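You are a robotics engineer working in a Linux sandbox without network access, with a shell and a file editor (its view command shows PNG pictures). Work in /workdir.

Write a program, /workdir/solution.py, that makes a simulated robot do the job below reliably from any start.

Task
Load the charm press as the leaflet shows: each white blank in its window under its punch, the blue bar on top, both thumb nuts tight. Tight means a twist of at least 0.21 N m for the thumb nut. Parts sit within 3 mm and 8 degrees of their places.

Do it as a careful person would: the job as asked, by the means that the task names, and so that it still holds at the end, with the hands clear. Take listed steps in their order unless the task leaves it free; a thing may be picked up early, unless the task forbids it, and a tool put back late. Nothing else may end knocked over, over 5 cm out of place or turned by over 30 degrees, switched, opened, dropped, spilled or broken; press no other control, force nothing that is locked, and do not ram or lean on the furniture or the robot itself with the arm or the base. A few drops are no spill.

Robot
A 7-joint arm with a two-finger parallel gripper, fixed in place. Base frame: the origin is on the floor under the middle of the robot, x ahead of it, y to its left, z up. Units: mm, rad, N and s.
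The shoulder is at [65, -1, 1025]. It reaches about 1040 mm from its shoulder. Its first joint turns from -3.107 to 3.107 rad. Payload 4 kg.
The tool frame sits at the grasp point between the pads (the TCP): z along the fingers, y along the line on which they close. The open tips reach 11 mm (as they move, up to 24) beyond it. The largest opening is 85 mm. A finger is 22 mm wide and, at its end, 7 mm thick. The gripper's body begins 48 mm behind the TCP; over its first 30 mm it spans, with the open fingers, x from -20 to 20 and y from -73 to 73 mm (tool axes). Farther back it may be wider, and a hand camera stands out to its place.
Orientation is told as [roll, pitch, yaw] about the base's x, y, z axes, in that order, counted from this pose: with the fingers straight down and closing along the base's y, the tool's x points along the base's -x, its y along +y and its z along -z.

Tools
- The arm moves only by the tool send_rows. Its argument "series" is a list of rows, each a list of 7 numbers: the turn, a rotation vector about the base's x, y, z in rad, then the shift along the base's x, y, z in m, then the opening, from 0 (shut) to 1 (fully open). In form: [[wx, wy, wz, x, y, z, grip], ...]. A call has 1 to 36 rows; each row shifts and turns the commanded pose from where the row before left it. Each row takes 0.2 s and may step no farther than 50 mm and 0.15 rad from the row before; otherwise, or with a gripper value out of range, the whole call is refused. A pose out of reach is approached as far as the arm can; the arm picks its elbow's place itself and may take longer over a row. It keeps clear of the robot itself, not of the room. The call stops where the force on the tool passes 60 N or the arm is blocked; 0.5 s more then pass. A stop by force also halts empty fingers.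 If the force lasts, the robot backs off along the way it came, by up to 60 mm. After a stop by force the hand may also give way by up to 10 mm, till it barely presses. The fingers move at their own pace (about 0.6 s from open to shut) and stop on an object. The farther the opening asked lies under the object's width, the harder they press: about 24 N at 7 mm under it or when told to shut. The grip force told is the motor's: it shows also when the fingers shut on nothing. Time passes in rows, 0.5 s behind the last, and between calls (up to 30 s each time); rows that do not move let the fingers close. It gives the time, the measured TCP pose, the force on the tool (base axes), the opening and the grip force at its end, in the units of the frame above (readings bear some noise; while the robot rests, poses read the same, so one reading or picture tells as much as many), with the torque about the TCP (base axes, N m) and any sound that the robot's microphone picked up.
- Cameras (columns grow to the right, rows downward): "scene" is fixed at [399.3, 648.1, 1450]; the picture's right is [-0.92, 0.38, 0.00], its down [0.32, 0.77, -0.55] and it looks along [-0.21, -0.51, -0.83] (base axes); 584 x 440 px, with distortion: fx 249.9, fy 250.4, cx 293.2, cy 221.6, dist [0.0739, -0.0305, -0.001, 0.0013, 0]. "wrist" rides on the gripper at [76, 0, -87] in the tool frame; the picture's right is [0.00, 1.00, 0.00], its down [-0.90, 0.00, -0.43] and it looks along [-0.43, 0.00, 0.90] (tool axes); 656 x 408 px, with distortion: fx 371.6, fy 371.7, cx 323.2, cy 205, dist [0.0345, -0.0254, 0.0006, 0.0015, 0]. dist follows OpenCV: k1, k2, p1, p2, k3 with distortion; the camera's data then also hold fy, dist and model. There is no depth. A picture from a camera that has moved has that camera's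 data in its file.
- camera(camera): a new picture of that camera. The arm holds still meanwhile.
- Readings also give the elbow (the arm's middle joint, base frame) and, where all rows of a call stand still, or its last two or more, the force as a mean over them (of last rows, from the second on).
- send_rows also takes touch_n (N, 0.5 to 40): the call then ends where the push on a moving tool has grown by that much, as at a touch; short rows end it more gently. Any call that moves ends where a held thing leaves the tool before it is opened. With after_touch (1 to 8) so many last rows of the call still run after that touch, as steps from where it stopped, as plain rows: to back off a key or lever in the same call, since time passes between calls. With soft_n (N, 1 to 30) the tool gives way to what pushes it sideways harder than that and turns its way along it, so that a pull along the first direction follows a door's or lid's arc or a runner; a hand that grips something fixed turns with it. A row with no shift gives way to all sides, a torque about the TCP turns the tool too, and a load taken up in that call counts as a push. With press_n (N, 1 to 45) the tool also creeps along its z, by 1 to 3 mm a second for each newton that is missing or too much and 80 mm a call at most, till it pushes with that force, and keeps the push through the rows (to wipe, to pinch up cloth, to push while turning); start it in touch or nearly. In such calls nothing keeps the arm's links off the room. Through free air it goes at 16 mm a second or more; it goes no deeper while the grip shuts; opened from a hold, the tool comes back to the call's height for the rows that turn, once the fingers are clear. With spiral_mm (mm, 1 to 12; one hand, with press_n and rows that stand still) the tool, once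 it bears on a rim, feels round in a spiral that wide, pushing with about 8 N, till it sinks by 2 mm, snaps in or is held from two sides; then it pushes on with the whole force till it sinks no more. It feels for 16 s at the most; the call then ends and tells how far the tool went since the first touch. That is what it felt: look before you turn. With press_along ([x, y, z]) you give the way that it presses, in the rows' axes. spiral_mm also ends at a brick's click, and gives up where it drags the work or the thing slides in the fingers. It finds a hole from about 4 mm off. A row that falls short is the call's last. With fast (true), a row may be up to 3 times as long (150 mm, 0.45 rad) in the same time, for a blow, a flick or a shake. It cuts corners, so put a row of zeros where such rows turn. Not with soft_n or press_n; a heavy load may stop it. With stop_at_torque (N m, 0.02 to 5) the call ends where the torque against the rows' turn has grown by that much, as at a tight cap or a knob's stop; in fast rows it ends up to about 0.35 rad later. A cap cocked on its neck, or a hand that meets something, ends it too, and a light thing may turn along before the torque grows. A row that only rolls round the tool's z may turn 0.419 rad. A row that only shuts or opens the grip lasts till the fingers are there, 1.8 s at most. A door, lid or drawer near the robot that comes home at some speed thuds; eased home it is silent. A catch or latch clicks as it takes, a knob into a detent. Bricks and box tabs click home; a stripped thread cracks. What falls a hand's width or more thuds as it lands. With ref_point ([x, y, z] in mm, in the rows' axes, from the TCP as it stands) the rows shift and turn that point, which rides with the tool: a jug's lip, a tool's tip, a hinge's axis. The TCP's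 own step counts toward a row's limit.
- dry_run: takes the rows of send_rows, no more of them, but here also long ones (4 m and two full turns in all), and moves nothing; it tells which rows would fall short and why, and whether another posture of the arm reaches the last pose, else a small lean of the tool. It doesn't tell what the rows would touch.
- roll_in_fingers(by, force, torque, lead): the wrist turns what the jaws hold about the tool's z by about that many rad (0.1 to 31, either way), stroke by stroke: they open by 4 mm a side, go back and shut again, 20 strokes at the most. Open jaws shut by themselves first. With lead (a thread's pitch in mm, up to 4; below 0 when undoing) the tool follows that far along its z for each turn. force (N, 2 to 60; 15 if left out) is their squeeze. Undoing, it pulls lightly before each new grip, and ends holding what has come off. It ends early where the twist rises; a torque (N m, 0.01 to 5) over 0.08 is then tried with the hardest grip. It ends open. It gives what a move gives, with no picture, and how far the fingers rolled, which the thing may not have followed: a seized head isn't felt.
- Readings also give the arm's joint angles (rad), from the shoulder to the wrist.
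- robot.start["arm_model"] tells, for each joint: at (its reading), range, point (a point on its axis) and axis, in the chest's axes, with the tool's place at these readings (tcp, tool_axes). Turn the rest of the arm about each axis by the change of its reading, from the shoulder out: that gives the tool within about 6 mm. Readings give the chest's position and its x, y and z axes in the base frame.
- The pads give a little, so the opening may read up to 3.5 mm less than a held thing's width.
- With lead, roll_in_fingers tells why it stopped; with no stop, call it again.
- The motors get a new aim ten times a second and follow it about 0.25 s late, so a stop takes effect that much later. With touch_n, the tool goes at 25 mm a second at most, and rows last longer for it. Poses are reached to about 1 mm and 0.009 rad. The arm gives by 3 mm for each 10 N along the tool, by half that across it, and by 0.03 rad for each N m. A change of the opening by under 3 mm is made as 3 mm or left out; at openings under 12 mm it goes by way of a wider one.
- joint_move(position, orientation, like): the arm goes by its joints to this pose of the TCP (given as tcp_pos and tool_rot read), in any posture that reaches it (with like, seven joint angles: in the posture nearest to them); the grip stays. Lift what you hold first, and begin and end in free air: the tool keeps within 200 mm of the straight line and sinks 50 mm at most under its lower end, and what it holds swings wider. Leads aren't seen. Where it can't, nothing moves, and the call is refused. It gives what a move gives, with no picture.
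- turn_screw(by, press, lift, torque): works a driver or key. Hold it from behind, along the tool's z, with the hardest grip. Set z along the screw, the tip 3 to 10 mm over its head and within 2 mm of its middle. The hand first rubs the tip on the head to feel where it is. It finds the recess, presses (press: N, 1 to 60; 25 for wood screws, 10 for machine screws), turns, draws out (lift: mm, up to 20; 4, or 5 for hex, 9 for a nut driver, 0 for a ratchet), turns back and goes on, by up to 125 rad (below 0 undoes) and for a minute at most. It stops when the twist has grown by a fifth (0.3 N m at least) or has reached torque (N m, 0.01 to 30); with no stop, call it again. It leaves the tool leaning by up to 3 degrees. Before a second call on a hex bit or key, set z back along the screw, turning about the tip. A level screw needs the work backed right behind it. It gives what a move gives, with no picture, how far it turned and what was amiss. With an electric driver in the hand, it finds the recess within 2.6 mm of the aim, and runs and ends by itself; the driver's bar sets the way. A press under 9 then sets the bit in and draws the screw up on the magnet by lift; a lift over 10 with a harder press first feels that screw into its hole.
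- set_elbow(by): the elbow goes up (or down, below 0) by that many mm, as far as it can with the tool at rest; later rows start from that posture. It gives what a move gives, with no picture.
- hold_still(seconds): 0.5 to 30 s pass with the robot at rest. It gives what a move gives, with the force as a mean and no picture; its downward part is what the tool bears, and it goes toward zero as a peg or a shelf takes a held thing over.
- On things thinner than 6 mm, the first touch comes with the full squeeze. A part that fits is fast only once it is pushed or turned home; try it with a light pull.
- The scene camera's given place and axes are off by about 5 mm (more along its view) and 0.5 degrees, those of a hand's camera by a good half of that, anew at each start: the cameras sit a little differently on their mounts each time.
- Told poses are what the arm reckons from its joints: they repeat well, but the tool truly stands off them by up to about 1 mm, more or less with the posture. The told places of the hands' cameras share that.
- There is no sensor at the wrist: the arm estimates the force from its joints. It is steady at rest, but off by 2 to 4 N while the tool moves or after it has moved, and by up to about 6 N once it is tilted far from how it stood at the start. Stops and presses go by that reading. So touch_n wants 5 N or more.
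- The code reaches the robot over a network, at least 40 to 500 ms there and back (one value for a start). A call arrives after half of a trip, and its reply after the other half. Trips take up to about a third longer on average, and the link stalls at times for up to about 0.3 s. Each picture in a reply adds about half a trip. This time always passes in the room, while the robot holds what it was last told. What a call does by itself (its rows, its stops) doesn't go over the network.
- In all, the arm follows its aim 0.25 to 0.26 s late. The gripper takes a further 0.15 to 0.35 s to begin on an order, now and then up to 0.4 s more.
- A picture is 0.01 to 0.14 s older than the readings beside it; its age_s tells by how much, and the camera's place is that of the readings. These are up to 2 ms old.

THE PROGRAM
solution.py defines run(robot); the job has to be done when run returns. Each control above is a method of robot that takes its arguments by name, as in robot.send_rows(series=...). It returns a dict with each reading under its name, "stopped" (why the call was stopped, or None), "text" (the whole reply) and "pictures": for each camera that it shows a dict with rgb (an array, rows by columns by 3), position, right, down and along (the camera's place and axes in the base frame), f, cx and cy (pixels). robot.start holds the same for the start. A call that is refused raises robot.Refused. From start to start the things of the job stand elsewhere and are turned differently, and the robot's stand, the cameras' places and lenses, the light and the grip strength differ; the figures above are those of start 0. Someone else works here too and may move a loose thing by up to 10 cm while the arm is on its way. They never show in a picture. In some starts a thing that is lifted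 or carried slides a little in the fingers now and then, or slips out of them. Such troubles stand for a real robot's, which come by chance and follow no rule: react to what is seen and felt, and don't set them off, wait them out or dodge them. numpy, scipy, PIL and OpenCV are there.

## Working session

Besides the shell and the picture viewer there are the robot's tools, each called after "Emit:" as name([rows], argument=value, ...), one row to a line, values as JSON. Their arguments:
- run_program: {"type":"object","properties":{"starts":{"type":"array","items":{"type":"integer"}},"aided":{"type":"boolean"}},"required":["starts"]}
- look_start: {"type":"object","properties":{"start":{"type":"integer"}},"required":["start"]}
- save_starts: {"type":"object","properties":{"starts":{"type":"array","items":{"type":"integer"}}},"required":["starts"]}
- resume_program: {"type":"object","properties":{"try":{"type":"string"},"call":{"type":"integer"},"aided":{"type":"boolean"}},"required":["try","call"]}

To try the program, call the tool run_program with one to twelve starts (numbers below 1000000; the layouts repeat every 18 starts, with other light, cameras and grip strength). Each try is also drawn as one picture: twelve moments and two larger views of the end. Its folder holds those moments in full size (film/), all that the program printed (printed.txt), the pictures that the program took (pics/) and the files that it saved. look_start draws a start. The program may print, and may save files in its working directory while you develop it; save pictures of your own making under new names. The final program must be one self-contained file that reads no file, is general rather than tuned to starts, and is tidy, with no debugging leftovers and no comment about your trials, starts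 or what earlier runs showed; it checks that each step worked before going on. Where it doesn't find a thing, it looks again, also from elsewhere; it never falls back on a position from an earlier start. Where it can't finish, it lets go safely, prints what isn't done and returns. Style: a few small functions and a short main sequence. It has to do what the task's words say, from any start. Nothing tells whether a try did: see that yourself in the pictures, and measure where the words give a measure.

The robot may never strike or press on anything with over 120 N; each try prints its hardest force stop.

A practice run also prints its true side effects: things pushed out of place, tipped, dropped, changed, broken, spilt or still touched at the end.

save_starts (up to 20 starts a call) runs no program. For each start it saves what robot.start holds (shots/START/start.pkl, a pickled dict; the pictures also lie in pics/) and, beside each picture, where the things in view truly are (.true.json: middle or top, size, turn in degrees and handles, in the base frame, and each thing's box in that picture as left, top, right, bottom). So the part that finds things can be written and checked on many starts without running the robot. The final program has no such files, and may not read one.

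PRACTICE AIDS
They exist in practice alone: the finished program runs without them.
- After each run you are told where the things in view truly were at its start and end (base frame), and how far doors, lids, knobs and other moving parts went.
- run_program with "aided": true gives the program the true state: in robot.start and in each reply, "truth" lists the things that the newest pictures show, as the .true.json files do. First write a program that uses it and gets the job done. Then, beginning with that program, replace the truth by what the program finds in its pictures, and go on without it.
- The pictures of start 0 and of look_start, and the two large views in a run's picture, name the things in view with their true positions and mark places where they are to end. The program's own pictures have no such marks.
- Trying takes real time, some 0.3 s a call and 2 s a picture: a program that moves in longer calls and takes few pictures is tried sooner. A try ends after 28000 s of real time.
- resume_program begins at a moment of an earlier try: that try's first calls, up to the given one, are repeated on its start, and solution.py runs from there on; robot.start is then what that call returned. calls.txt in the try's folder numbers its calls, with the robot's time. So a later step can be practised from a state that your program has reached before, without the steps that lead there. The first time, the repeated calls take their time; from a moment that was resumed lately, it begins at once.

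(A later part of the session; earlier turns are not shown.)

View /workdir/pics/m0.png

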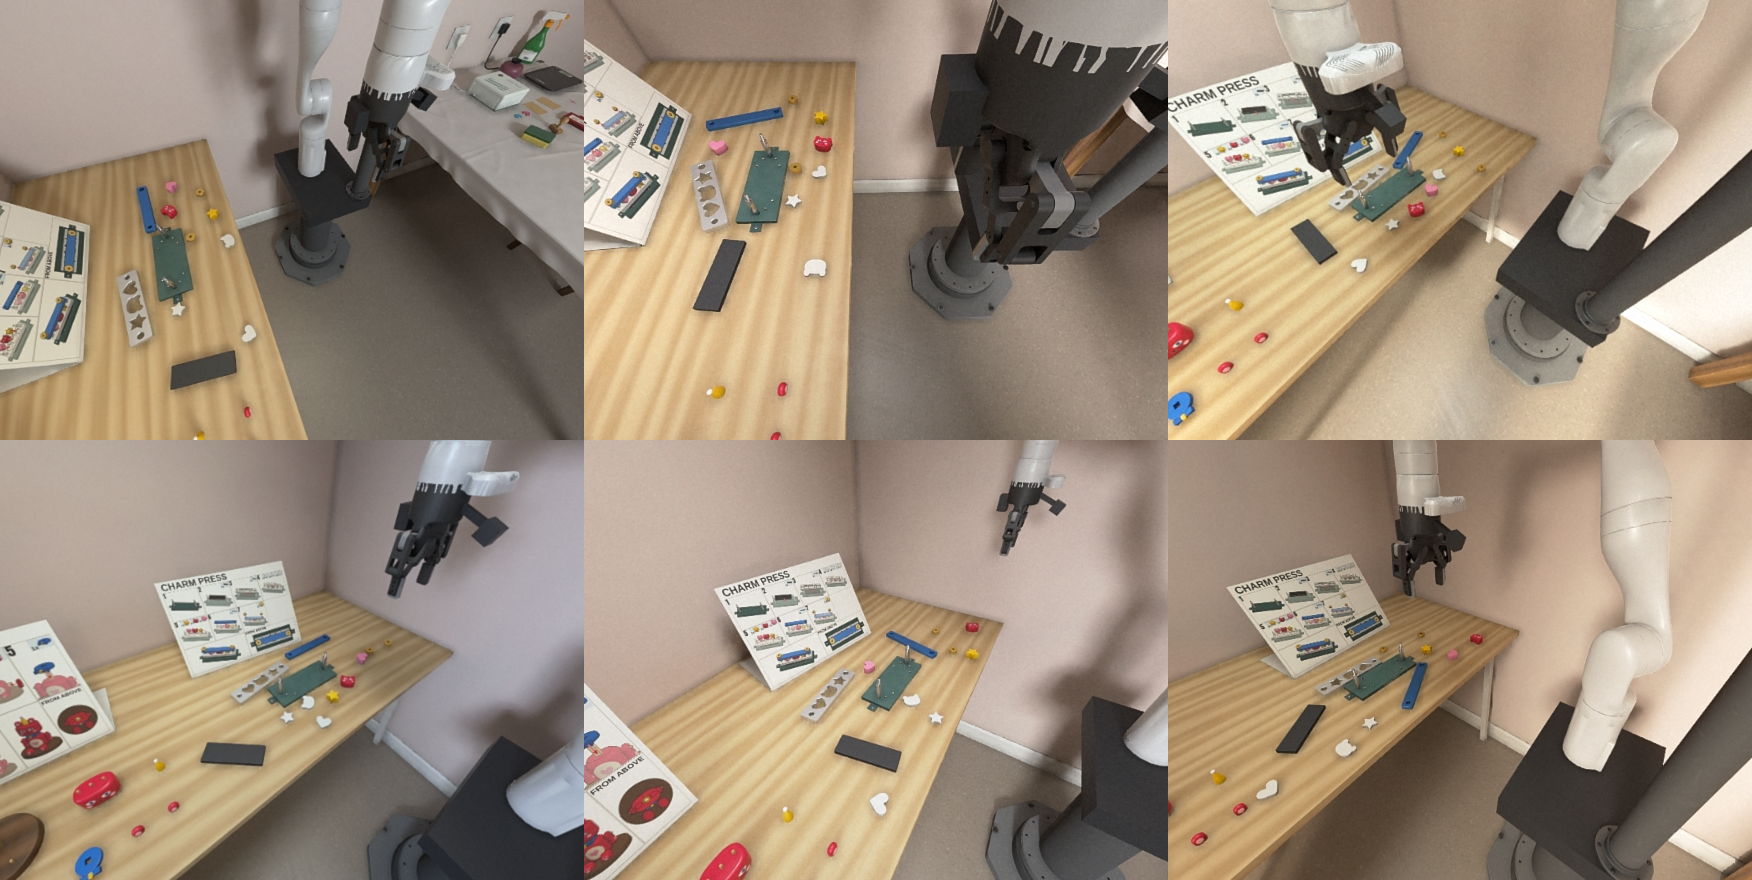

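View /workdir/pics/m1.png

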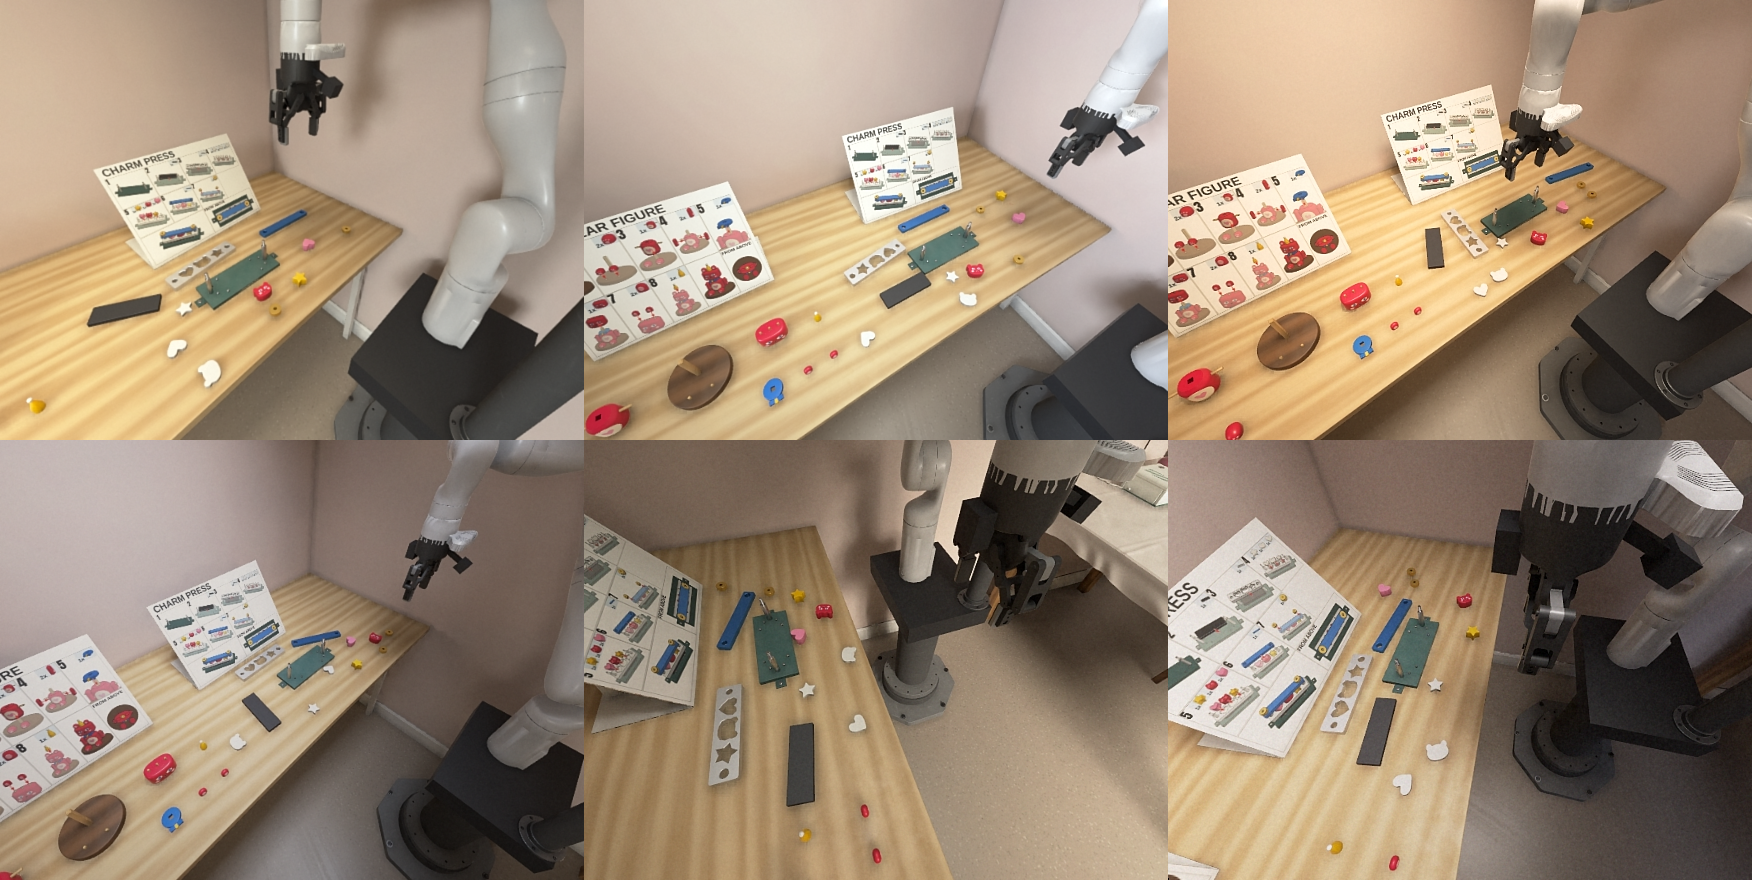

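View /workdir/pics/m2.png

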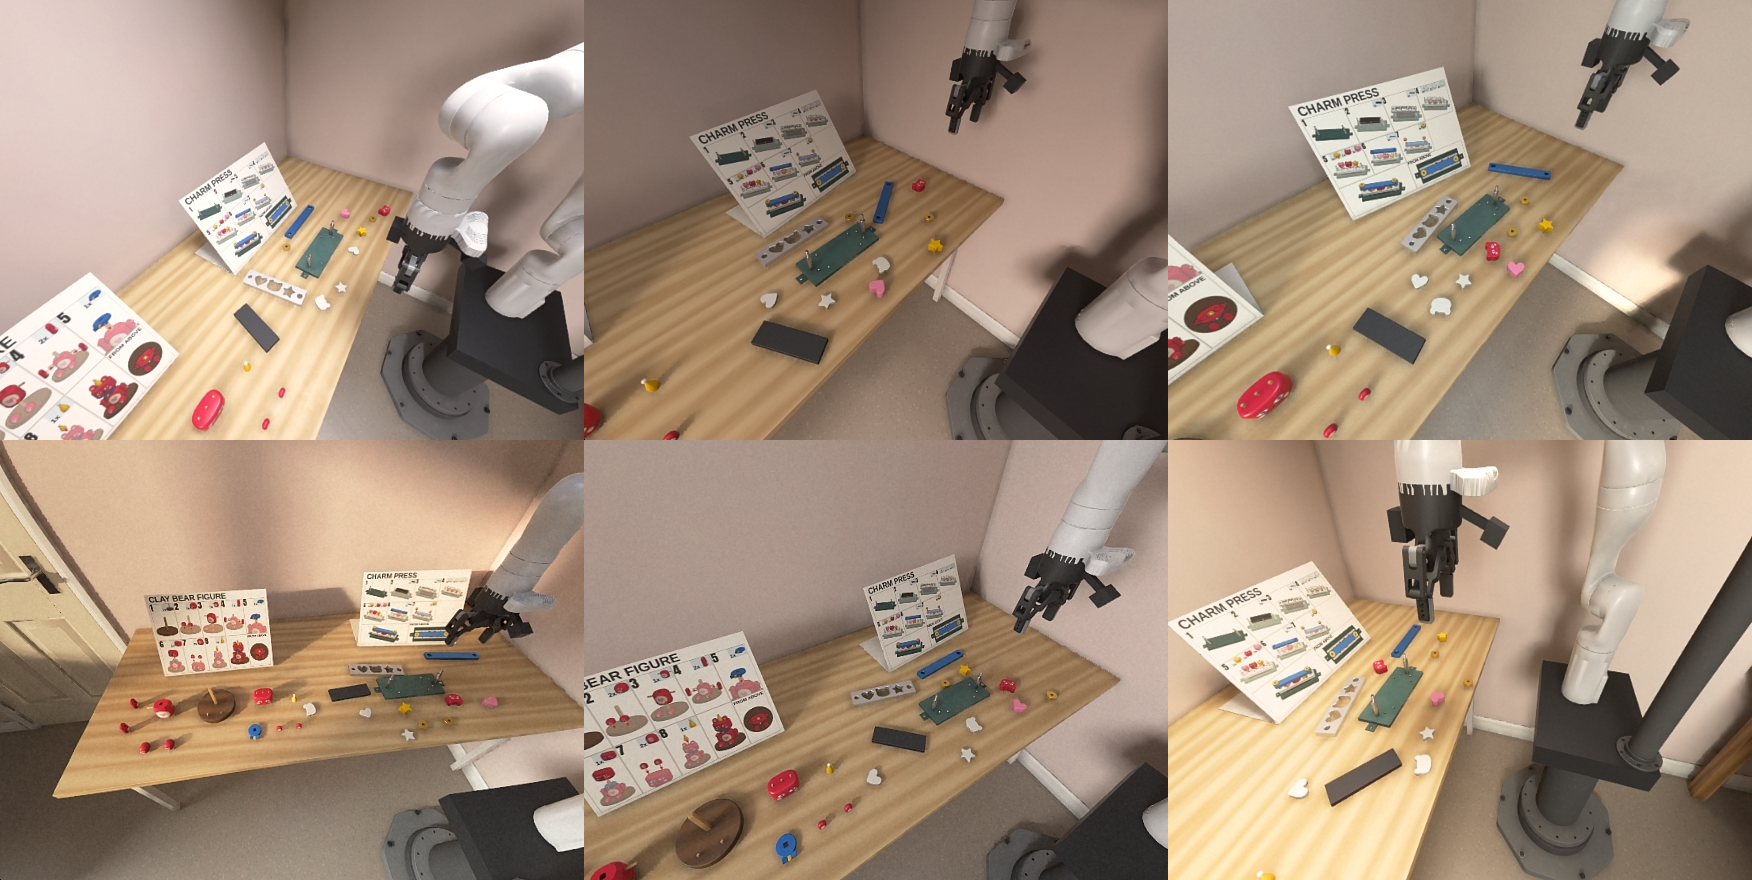

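```bash
cd /workdir; cat > solution.py <<'E'
import numpy as np, cv2, json, pickle
from scipy.spatial.transform import Rotation as Rot
R0=np.diag([-1.,1,-1])
class Arm:
    def __init__(s,robot):
        s.r=robot; s.last=robot.start; s.g=1.0
        s.p=np.array(robot.start['tcp_pos'],float); s.R=Rot.from_euler('xyz',robot.start['tool_rot'])
    def go(s,p,rpy,g=None,**kw):
        if g is not None: s.g=g
        R=Rot.from_euler('xyz',rpy); d=np.array(p,float)-s.p; w=(R*s.R.inv()).as_rotvec()
        n=int(max(1,np.ceil(np.linalg.norm(d)/40),np.ceil(np.linalg.norm(w)/0.14)))
        rows=[[*(w/n),*(d/n/1000),s.g]]*n
        s.last=s.r.send_rows(series=[list(map(float,r)) for r in rows],**kw)
        s.p=np.array(p,float); s.R=R
        print(p,rpy,s.last['text'].replace('\n',' | '), list(s.last['pictures']))
        return s.last
def look(a,target,dist,pitch,yaw=0):
    R=Rot.from_euler('xyz',[0,pitch,yaw]).as_matrix()@R0
    cam=np.array(target)-dist*(R@np.array([-0.4284,0,0.9036]))
    a.go(cam-R@np.array([76,0,-87.]),[0,pitch,yaw])
    return a.r.camera(camera='wrist')
def run(robot):
    a=Arm(robot)
    print(robot.start['truth'])
    out=[]
    for t,d,p in [([823,50,868],330,-0.6),([823,150,920],220,-0.6),([823,-50,920],220,-0.6),([790,150,810],220,-0.5),([790,-50,810],220,-0.5),([520,100,735],380,0.44),([520,100,735],230,0.44),([520,100,735],230,0.0),([602,246,735],230,0.44),([602,246,735],230,0.0),([512,379,735],230,0.44),([420,-30,735],230,0.44),([420,-30,735],230,0.0),([380,180,735],200,0.44),([380,180,735],200,0.0),([638,-88,735],230,0.2)]:
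        r=look(a,t,d,p)
        out.append(r)
    print(r['text']); print(r['truth'])
    pickle.dump(out,open('views.pkl','wb'))
E
```

```text
(no output)
```

Emit:
run_program(starts=[15], aided=true)

```text
start 15: the program ran to its end; ended at 35 s after 32 calls; force stops 0; side effects: none; picture: runs/003_start15/film.png
truly, at the start (base frame, mm): anvil pad middle [512.0, 379.0, 741.0], turned -86.0 degrees; die plate middle [602.0, 246.0, 742.0], turned -99.0 degrees; heart blank middle [421.0, 346.0, 739.0], turned -76.0 degrees; heart punch middle [408.0, -85.0, 746.0], turned -76.0 degrees; bear blank middle [461.0, 536.0, 739.0], turned 11.0 degrees; bear punch middle [434.0, 33.0, 746.0], turned 82.0 degrees; star blank middle [334.0, 243.0, 739.0], turned -89.0 degrees; star punch middle [421.0, 214.0, 746.0], turned -11.0 degrees; clamp bar middle [638.0, -88.0, 741.0], turned 82.0 degrees; thumb nut middle [358.0, 183.0, 742.0], turned 11.0 degrees; thumb nut middle [361.0, 95.0, 742.0], turned -156.0 degrees; leaflet middle [823.0, 50.0, 868.0], turned -96.0 degrees
truly, at the end (base frame, mm): anvil pad middle [512.0, 379.0, 741.0], turned -86.0 degrees; die plate middle [602.0, 246.0, 742.0], turned -99.0 degrees; heart blank middle [421.0, 346.0, 739.0], turned -76.0 degrees; heart punch middle [408.0, -85.0, 746.0], turned -76.0 degrees; bear blank middle [461.0, 536.0, 739.0], turned 11.0 degrees; bear punch middle [434.0, 33.0, 746.0], turned 82.0 degrees; star blank middle [334.0, 243.0, 739.0], turned -89.0 degrees; star punch middle [421.0, 214.0, 746.0], turned -11.0 degrees; clamp bar middle [638.0, -88.0, 741.0], turned 82.0 degrees; thumb nut middle [358.0, 183.0, 742.0], turned 11.0 degrees; thumb nut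 middle [361.0, 95.0, 742.0], turned -156.0 degrees; leaflet middle [823.0, 50.0, 868.0], turned -96.0 degrees
[0.17, 0.19, -0.09] | width: 85.1 | finger_force: 0.0 | joint angles: [0.038, 0.529, -0.656, 2.157, 0.606, 0.614, 2.014] | elbow: [268.9, 1.1, 1390.1] | joints allow a turn about the tool's z of: [6.283, -1.745] | chest position: [-0.1, -0.1, 1024.7] | chest axes: [[1.0, 0.0, 0.0], [0.0, 1.0, 0.0001], [0.0, -0.0001, 1.0]] []
[639.92195777 -88.         857.89590183] [0, 0.2, 0] time_s: 34.5 | tcp_pos: [630.2, -98.2, 857.1] | tool_rot: [0.005, 0.166, 0.002] | ft_force: [-0.4, 0.0, -0.4] | moment: [0.03, -0.11, -0.02] | width: 85.1 | finger_force: 0.0 | joint angles: [-0.415, 1.018, -0.654, 1.0, 0.543, 1.445, 3.0] | elbow: [383.2, -150.1, 1249.2] | joints allow a turn about the tool's z of: [6.283, -0.175] | chest position: [-0.1, -0.0, 1024.7] | chest axes: [[1.0, 0.0, 0.0], [0.0, 1.0, 0.0], [0.0, 0.0, 1.0]] []
taken
[{'name': 'anvil pad', 'centre': [512.0, 379.0, 741.0], 'size': [148.0, 48.0, 12.0], 'yaw': -86.0, 'tilt': 0, 'foot_top_z': [735.0, 747.0]}, {'name': 'die plate', 'centre': [602.0, 246.0, 742.0], 'size': [208.0, 52.0, 14.0], 'yaw': -99.0, 'tilt': 0, 'foot_top_z': [735.0, 749.0]}, {'name': 'heart blank', 'centre': [421.0, 346.0, 739.0], 'size': [40.0, 34.0, 9.0], 'yaw': -76.0, 'tilt': 0, 'foot_top_z': [735.0, 744.0]}, {'name': 'heart punch', 'centre': [408.0, -85.0, 746.0], 'size': [40.0, 34.0, 22.0], 'yaw': -76.0, 'tilt': 0, 'foot_top_z': [735.0, 757.0]}, {'name': 'bear blank', 'centre': [461.0, 536.0, 739.0], 'size': [45.0, 37.0, 9.0], 'yaw': 11.0, 'tilt': 0, 'foot_top_z': [735.0, 744.0]}, {'name': 'bear punch', 'centre': [434.0, 33.0, 746.0], 'size': [45.0, 37.0, 22.0], 'yaw': 82.0, 'tilt': 0, 'foot_top_z': [735.0, 757.0]}, {'name': 'star blank', 'centre':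 [334.0, 243.0, 739.0], 'size': [38.0, 36.0, 9.0], 'yaw': -89.0, 'tilt': 0, 'foot_top_z': [735.0, 744.0]}, {'name': 'star punch', 'centre': [421.0, 214.0, 746.0], 'size': [38.0, 36.0, 22.0], 'yaw': -11.0, 'tilt': 0, 'foot_top_z': [735.0, 757.0]}, {'name': 'clamp bar', 'centre': [638.0, -88.0, 741.0], 'size': [208.0, 32.0, 12.0], 'yaw': 82.0, 'tilt': 0, 'foot_top_z': [735.0, 747.0]}, {'name': 'thumb nut', 'centre': [358.0, 183.0, 742.0], 'size': [30.0, 29.0, 14.0], 'yaw': 11.0, 'tilt': 0, 'foot_top_z': [735.0, 749.0]}, {'name': 'thumb nut', 'centre': [361.0, 95.0, 742.0], 'size': [30.0, 29.0, 14.0], 'yaw': -156.0, 'tilt': 0, 'foot_top_z': [735.0, 749.0]}, {'name': 'leaflet', 'centre': [823.0, 50.0, 868.0], 'size': [420.0, 193.0, 265.0], 'yaw': -96.0, 'tilt': 0, 'foot_top_z': [735.0, 1000.0]}]
```

```bash
cd /workdir; ls runs/003_start15 runs/003_start15/pics; cut -c1-330 runs/003_start15/printed.txt | tail -n +2| head -17; head -20 runs/003_start15/calls.txt | cut -c1-200; python3 -c "
import pickle,cv2,numpy as np
v=pickle.load(open('runs/003_start15/views.pkl','rb'))
print(v[0].keys())
im=[r['pictures']['wrist']['rgb'] for r in v]
cv2.imwrite('pics/a.png',cv2.resize(im[0],None,fx=2,fy=2,interpolation=cv2.INTER_CUBIC)[:,:,::-1])
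cv2.imwrite('pics/b.png',np.vstack([np.hstack(im[1:3]),np.hstack(im[3:5])])[:,:,::-1])
"
```

```text
runs/003_start15:
calls.txt
film
film.png
pics
printed.txt
solution.py
views.pkl

runs/003_start15/pics:
000_scene.json
000_scene.png
000_wrist.json
000_wrist.png
002_wrist.json
002_wrist.png
004_wrist.json
004_wrist.png
007_wrist.json
007_wrist.png
009_wrist.json
009_wrist.png
011_wrist.json
011_wrist.png
014_wrist.json
014_wrist.png
016_wrist.json
016_wrist.png
018_wrist.json
018_wrist.png
021_wrist.json
021_wrist.png
023_wrist.json
023_wrist.png
025_wrist.json
025_wrist.png
028_wrist.json
028_wrist.png
030_wrist.json
030_wrist.png
032_wrist.json
032_wrist.png
035_wrist.json
035_wrist.png
037_wrist.json
037_wrist.png
[ 649.80044551   50.         1005.38917007] [0, -0.6, 0] time_s: 1.9 | tcp_pos: [649.2, 49.9, 1004.7] | tool_rot: [0.0, -0.598, 0.0] | ft_force: [0.5, -0.4, 0.4] | moment: [0.13, 0.14, -0.1] | width: 85.1 | finger_force: 0.1 | joint angles: [-0.351, 0.438, -0.66, 1.728, 0.731, 0.562, 2.426] | elbow: [222.1, -66.1, 1407.0] | join
[ 744.81676431  150.         1001.96232321] [0, -0.6, 0] time_s: 4.1 | tcp_pos: [744.5, 149.4, 1001.3] | tool_rot: [0.0, -0.6, 0.0] | ft_force: [1.0, -1.0, 0.3] | moment: [0.13, 0.13, 0.0] | width: 85.1 | finger_force: 0.0 | joint angles: [-0.033, 0.675, -0.578, 1.326, 0.817, 0.77, 2.332] | elbow: [320.0, -15.0, 1354.9] | joints
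[ 744.81676431  -50.         1001.96232321] [0, -0.6, 0] time_s: 5.8 | tcp_pos: [744.0, -50.1, 1002.0] | tool_rot: [0.004, -0.602, 0.0] | ft_force: [0.3, -1.1, -0.2] | moment: [0.16, 0.0, 0.12] | width: 85.1 | finger_force: 0.0 | joint angles: [-0.517, 0.675, -0.74, 1.401, 0.695, 0.668, 2.74] | elbow: [282.1, -133.8, 1356.0] | j
[720.3899336  150.         899.35815253] [0, -0.5, 0] time_s: 7.7 | tcp_pos: [720.8, 149.6, 899.2] | tool_rot: [-0.001, -0.506, 0.002] | ft_force: [0.7, -0.2, 0.1] | moment: [0.0, 0.11, -0.06] | width: 85.1 | finger_force: 0.1 | joint angles: [0.003, 0.764, -0.496, 1.449, 0.859, 0.648, 2.236] | elbow: [349.1, -5.0, 1329.9] | joi
[720.3899336  -50.         899.35815253] [0, -0.5, 0] time_s: 9.6 | tcp_pos: [720.3, -51.1, 899.3] | tool_rot: [0.0, -0.499, 0.002] | ft_force: [0.5, -0.5, 1.3] | moment: [0.15, 0.33, 0.08] | width: 85.1 | finger_force: 0.2 | joint angles: [-0.478, 0.771, -0.656, 1.513, 0.789, 0.572, 2.641] | elbow: [315.0, -140.1, 1329.1] | joi
[ 550.67204243  100.         1003.91751245] [0, 0.44, 0] time_s: 11.9 | tcp_pos: [550.5, 99.3, 1003.9] | tool_rot: [-0.003, 0.435, -0.002] | ft_force: [-0.6, -0.4, 0.4] | moment: [0.21, -0.15, -0.11] | width: 85.1 | finger_force: 0.0 | joint angles: [-0.065, 0.93, -0.703, 0.768, 0.368, 1.974, 2.702] | elbow: [393.8, -28.0, 1279.
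[551.07954921 100.         853.91660199] [0, 0.44, 0] time_s: 14.2 | tcp_pos: [550.7, 99.8, 854.2] | tool_rot: [-0.002, 0.436, -0.002] | ft_force: [-0.4, -1.8, 0.4] | moment: [0.28, -0.07, -0.19] | width: 85.1 | finger_force: 0.1 | joint angles: [-0.108, 1.058, -0.675, 1.028, 0.414, 1.625, 2.674] | elbow: [421.9, -46.0, 1235.0] 
[497.468 100.    855.828] [0, 0.0, 0] time_s: 15.8 | tcp_pos: [497.8, 100.0, 855.9] | tool_rot: [0.002, -0.002, -0.001] | ft_force: [0.2, 0.5, -0.9] | moment: [0.02, 0.09, -0.05] | width: 85.1 | finger_force: 0.0 | joint angles: [-0.237, 0.675, -0.71, 1.761, 0.543, 0.909, 2.433] | elbow: [311.0, -68.0, 1356.0] | joints allow a t
[633.07954921 246.         853.91660199] [0, 0.44, 0] time_s: 18.5 | tcp_pos: [623.4, 236.1, 854.1] | tool_rot: [0.002, 0.408, 0.0] | ft_force: [-1.2, -1.6, 0.5] | moment: [0.14, -0.2, -0.09] | width: 85.1 | finger_force: 0.0 | joint angles: [0.314, 1.4, -0.62, 0.073, 0.454, 2.059, 2.737] | elbow: [455.9, 121.1, 1100.1] | out of
[579.468 246.    855.828] [0, 0.0, 0] time_s: 20.6 | tcp_pos: [569.5, 234.9, 855.3] | tool_rot: [0.002, -0.033, -0.004] | ft_force: [-0.3, -0.6, -0.3] | moment: [0.15, 0.03, -0.05] | width: 85.1 | finger_force: 0.1 | joint angles: [0.103, 0.846, -0.637, 1.372, 0.552, 1.07, 2.307] | elbow: [371.8, 25.0, 1306.1] | joints allow a t
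[543.07954921 379.         853.91660199] [0, 0.44, 0] time_s: 22.9 | tcp_pos: [533.1, 368.2, 852.6] | tool_rot: [0.006, 0.403, 0.0] | ft_force: [0.5, -0.5, 0.8] | moment: [0.15, -0.07, -0.05] | width: 85.1 | finger_force: 0.0 | joint angles: [0.41, 1.239, -0.672, 0.541, 0.358, 1.763, 2.389] | elbow: [426.0, 151.9, 1164.9] | join
[451.07954921 -30.         853.91660199] [0, 0.44, 0] time_s: 26.0 | tcp_pos: [440.6, -40.7, 853.2] | tool_rot: [0.006, 0.403, 0.002] | ft_force: [-0.5, -1.8, 1.1] | moment: [0.34, 0.03, -0.1] | width: 85.1 | finger_force: 0.1 | joint angles: [-0.501, 0.827, -0.716, 1.588, 0.457, 1.342, 2.793] | elbow: [325.9, -152.9, 1313.0] | 
[397.468 -30.    855.828] [0, 0.0, 0] time_s: 27.5 | tcp_pos: [387.3, -41.3, 854.8] | tool_rot: [0.0, -0.032, 0.004] | ft_force: [-0.2, -0.4, 0.0] | moment: [0.22, -0.03, -0.1] | width: 85.1 | finger_force: 0.0 | joint angles: [-0.744, 0.471, -0.806, 2.171, 0.552, 0.674, 2.704] | elbow: [193.0, -131.9, 1401.9] | joints allow a t
[411.16105057 180.         823.9164199 ] [0, 0.44, 0] time_s: 29.5 | tcp_pos: [400.7, 169.3, 823.2] | tool_rot: [0.002, 0.408, -0.002] | ft_force: [0.2, -1.0, 0.5] | moment: [0.23, -0.18, -0.08] | width: 85.1 | finger_force: 0.1 | joint angles: [-0.094, 0.878, -0.749, 1.651, 0.37, 1.182, 2.381] | elbow: [378.9, -37.1, 1297.0] | 
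[370.32 180.   828.72] [0, 0.0, 0] time_s: 31.1 | tcp_pos: [359.9, 168.3, 828.1] | tool_rot: [-0.004, -0.033, 0.004] | ft_force: [1.5, -0.1, 0.5] | moment: [0.17, 0.19, -0.09] | width: 85.1 | finger_force: 0.0 | joint angles: [0.038, 0.529, -0.656, 2.157, 0.606, 0.614, 2.014] | elbow: [268.9, 1.1, 1390.1] | joints allow a turn a
[639.92195777 -88.         857.89590183] [0, 0.2, 0] time_s: 34.5 | tcp_pos: [630.2, -98.2, 857.1] | tool_rot: [0.005, 0.166, 0.002] | ft_force: [-0.4, 0.0, -0.4] | moment: [0.03, -0.11, -0.02] | width: 85.1 | finger_force: 0.0 | joint angles: [-0.415, 1.018, -0.654, 1.0, 0.543, 1.445, 3.0] | elbow: [383.2, -150.1, 1249.2] | joi
taken
1 1.9 s send_rows
2 1.9 s camera
3 4.1 s send_rows
4 4.2 s camera
5 5.8 s send_rows
6 5.9 s camera
7 7.7 s send_rows
8 7.8 s camera
9 9.6 s send_rows
10 9.6 s camera
11 11.9 s send_rows
12 12.0 s camera
13 14.2 s send_rows
14 14.2 s camera
15 15.8 s send_rows
16 15.8 s camera
17 18.5 s send_rows
18 18.6 s camera
19 20.6 s send_rows
20 20.6 s camera
dict_keys(['stopped', 'text', 'taken', 'truth', 'pictures'])
```

View /workdir/pics/a.png

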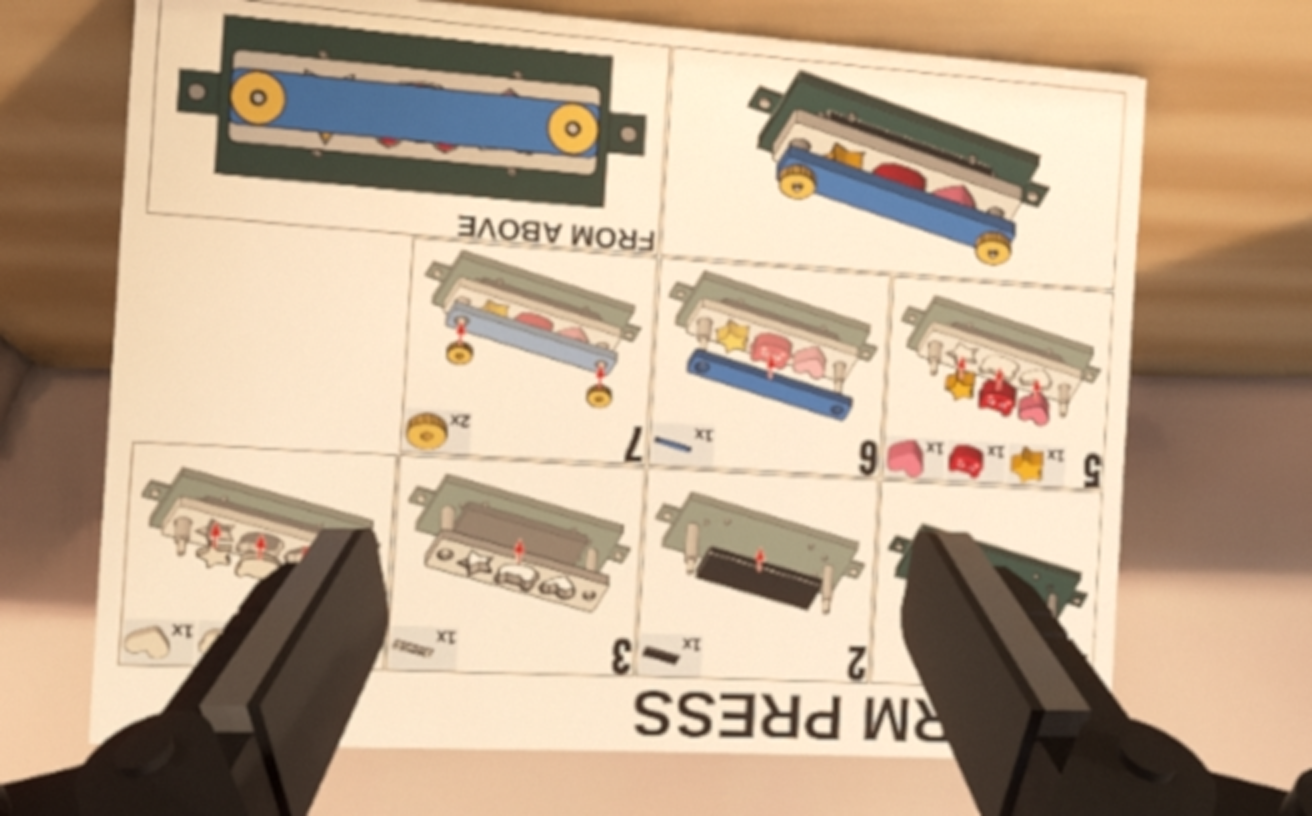

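View /workdir/pics/b.png

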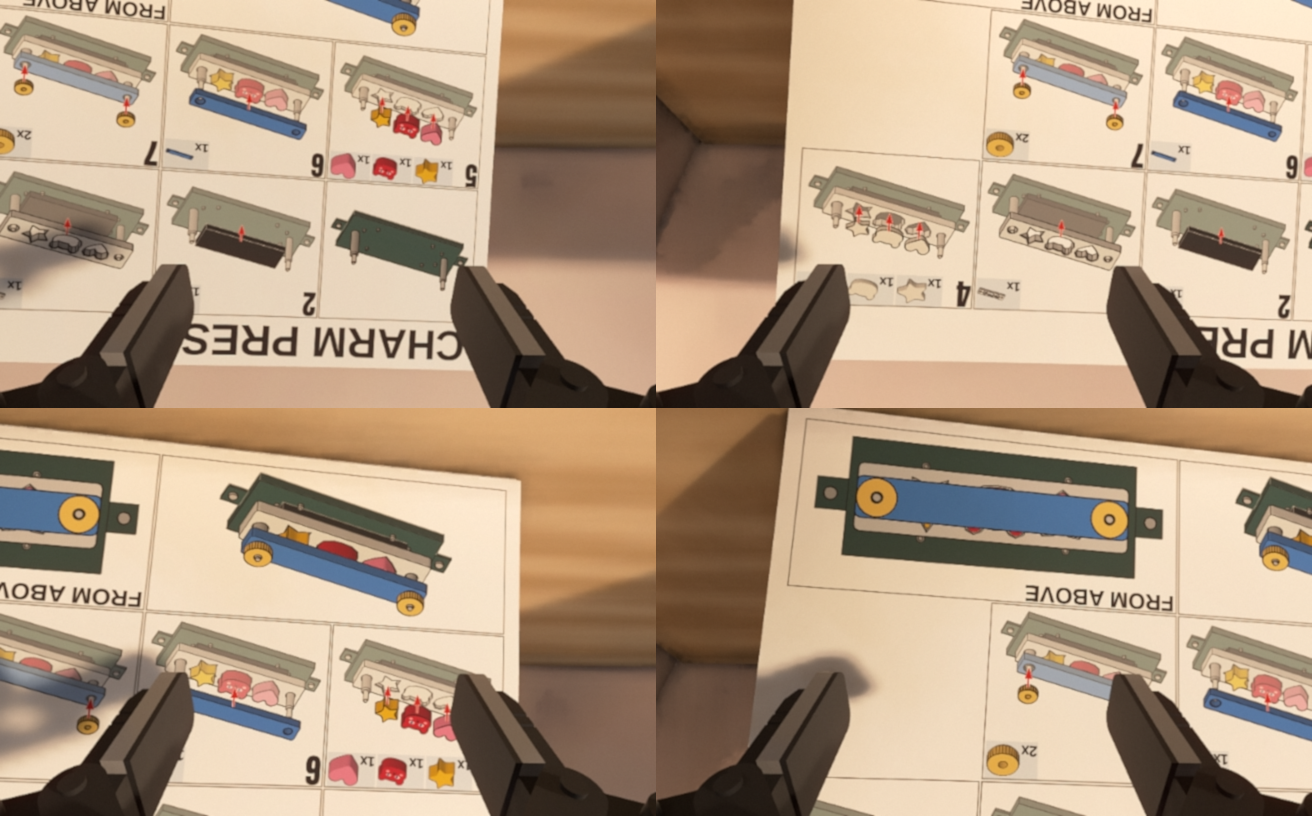

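```bash
cd /workdir; python3 -c "
import pickle,cv2,numpy as np
v=pickle.load(open('runs/003_start15/views.pkl','rb'))
im=[r['pictures']['wrist']['rgb'] for r in v]
z=lambda i,x,y,w,h,k:cv2.resize(im[i][y:y+h,x:x+w][::-1,::-1],None,fx=k,fy=k,interpolation=cv2.INTER_CUBIC)
cv2.imwrite('pics/a.png',np.vstack([z(1,0,0,490,300,3),z(2,130,150,490,160,3)])[:,:,::-1])
cv2.imwrite('pics/b.png',np.vstack([np.hstack(im[5:7]),np.hstack(im[7:9]),np.hstack(im[9:11])])[:,:,::-1])
cv2.imwrite('pics/c.png',np.vstack([np.hstack(im[11:13]),np.hstack(im[13:15]),np.hstack(im[15:16]*2)])[:,:,::-1])
"
```

```text
(no output)
```

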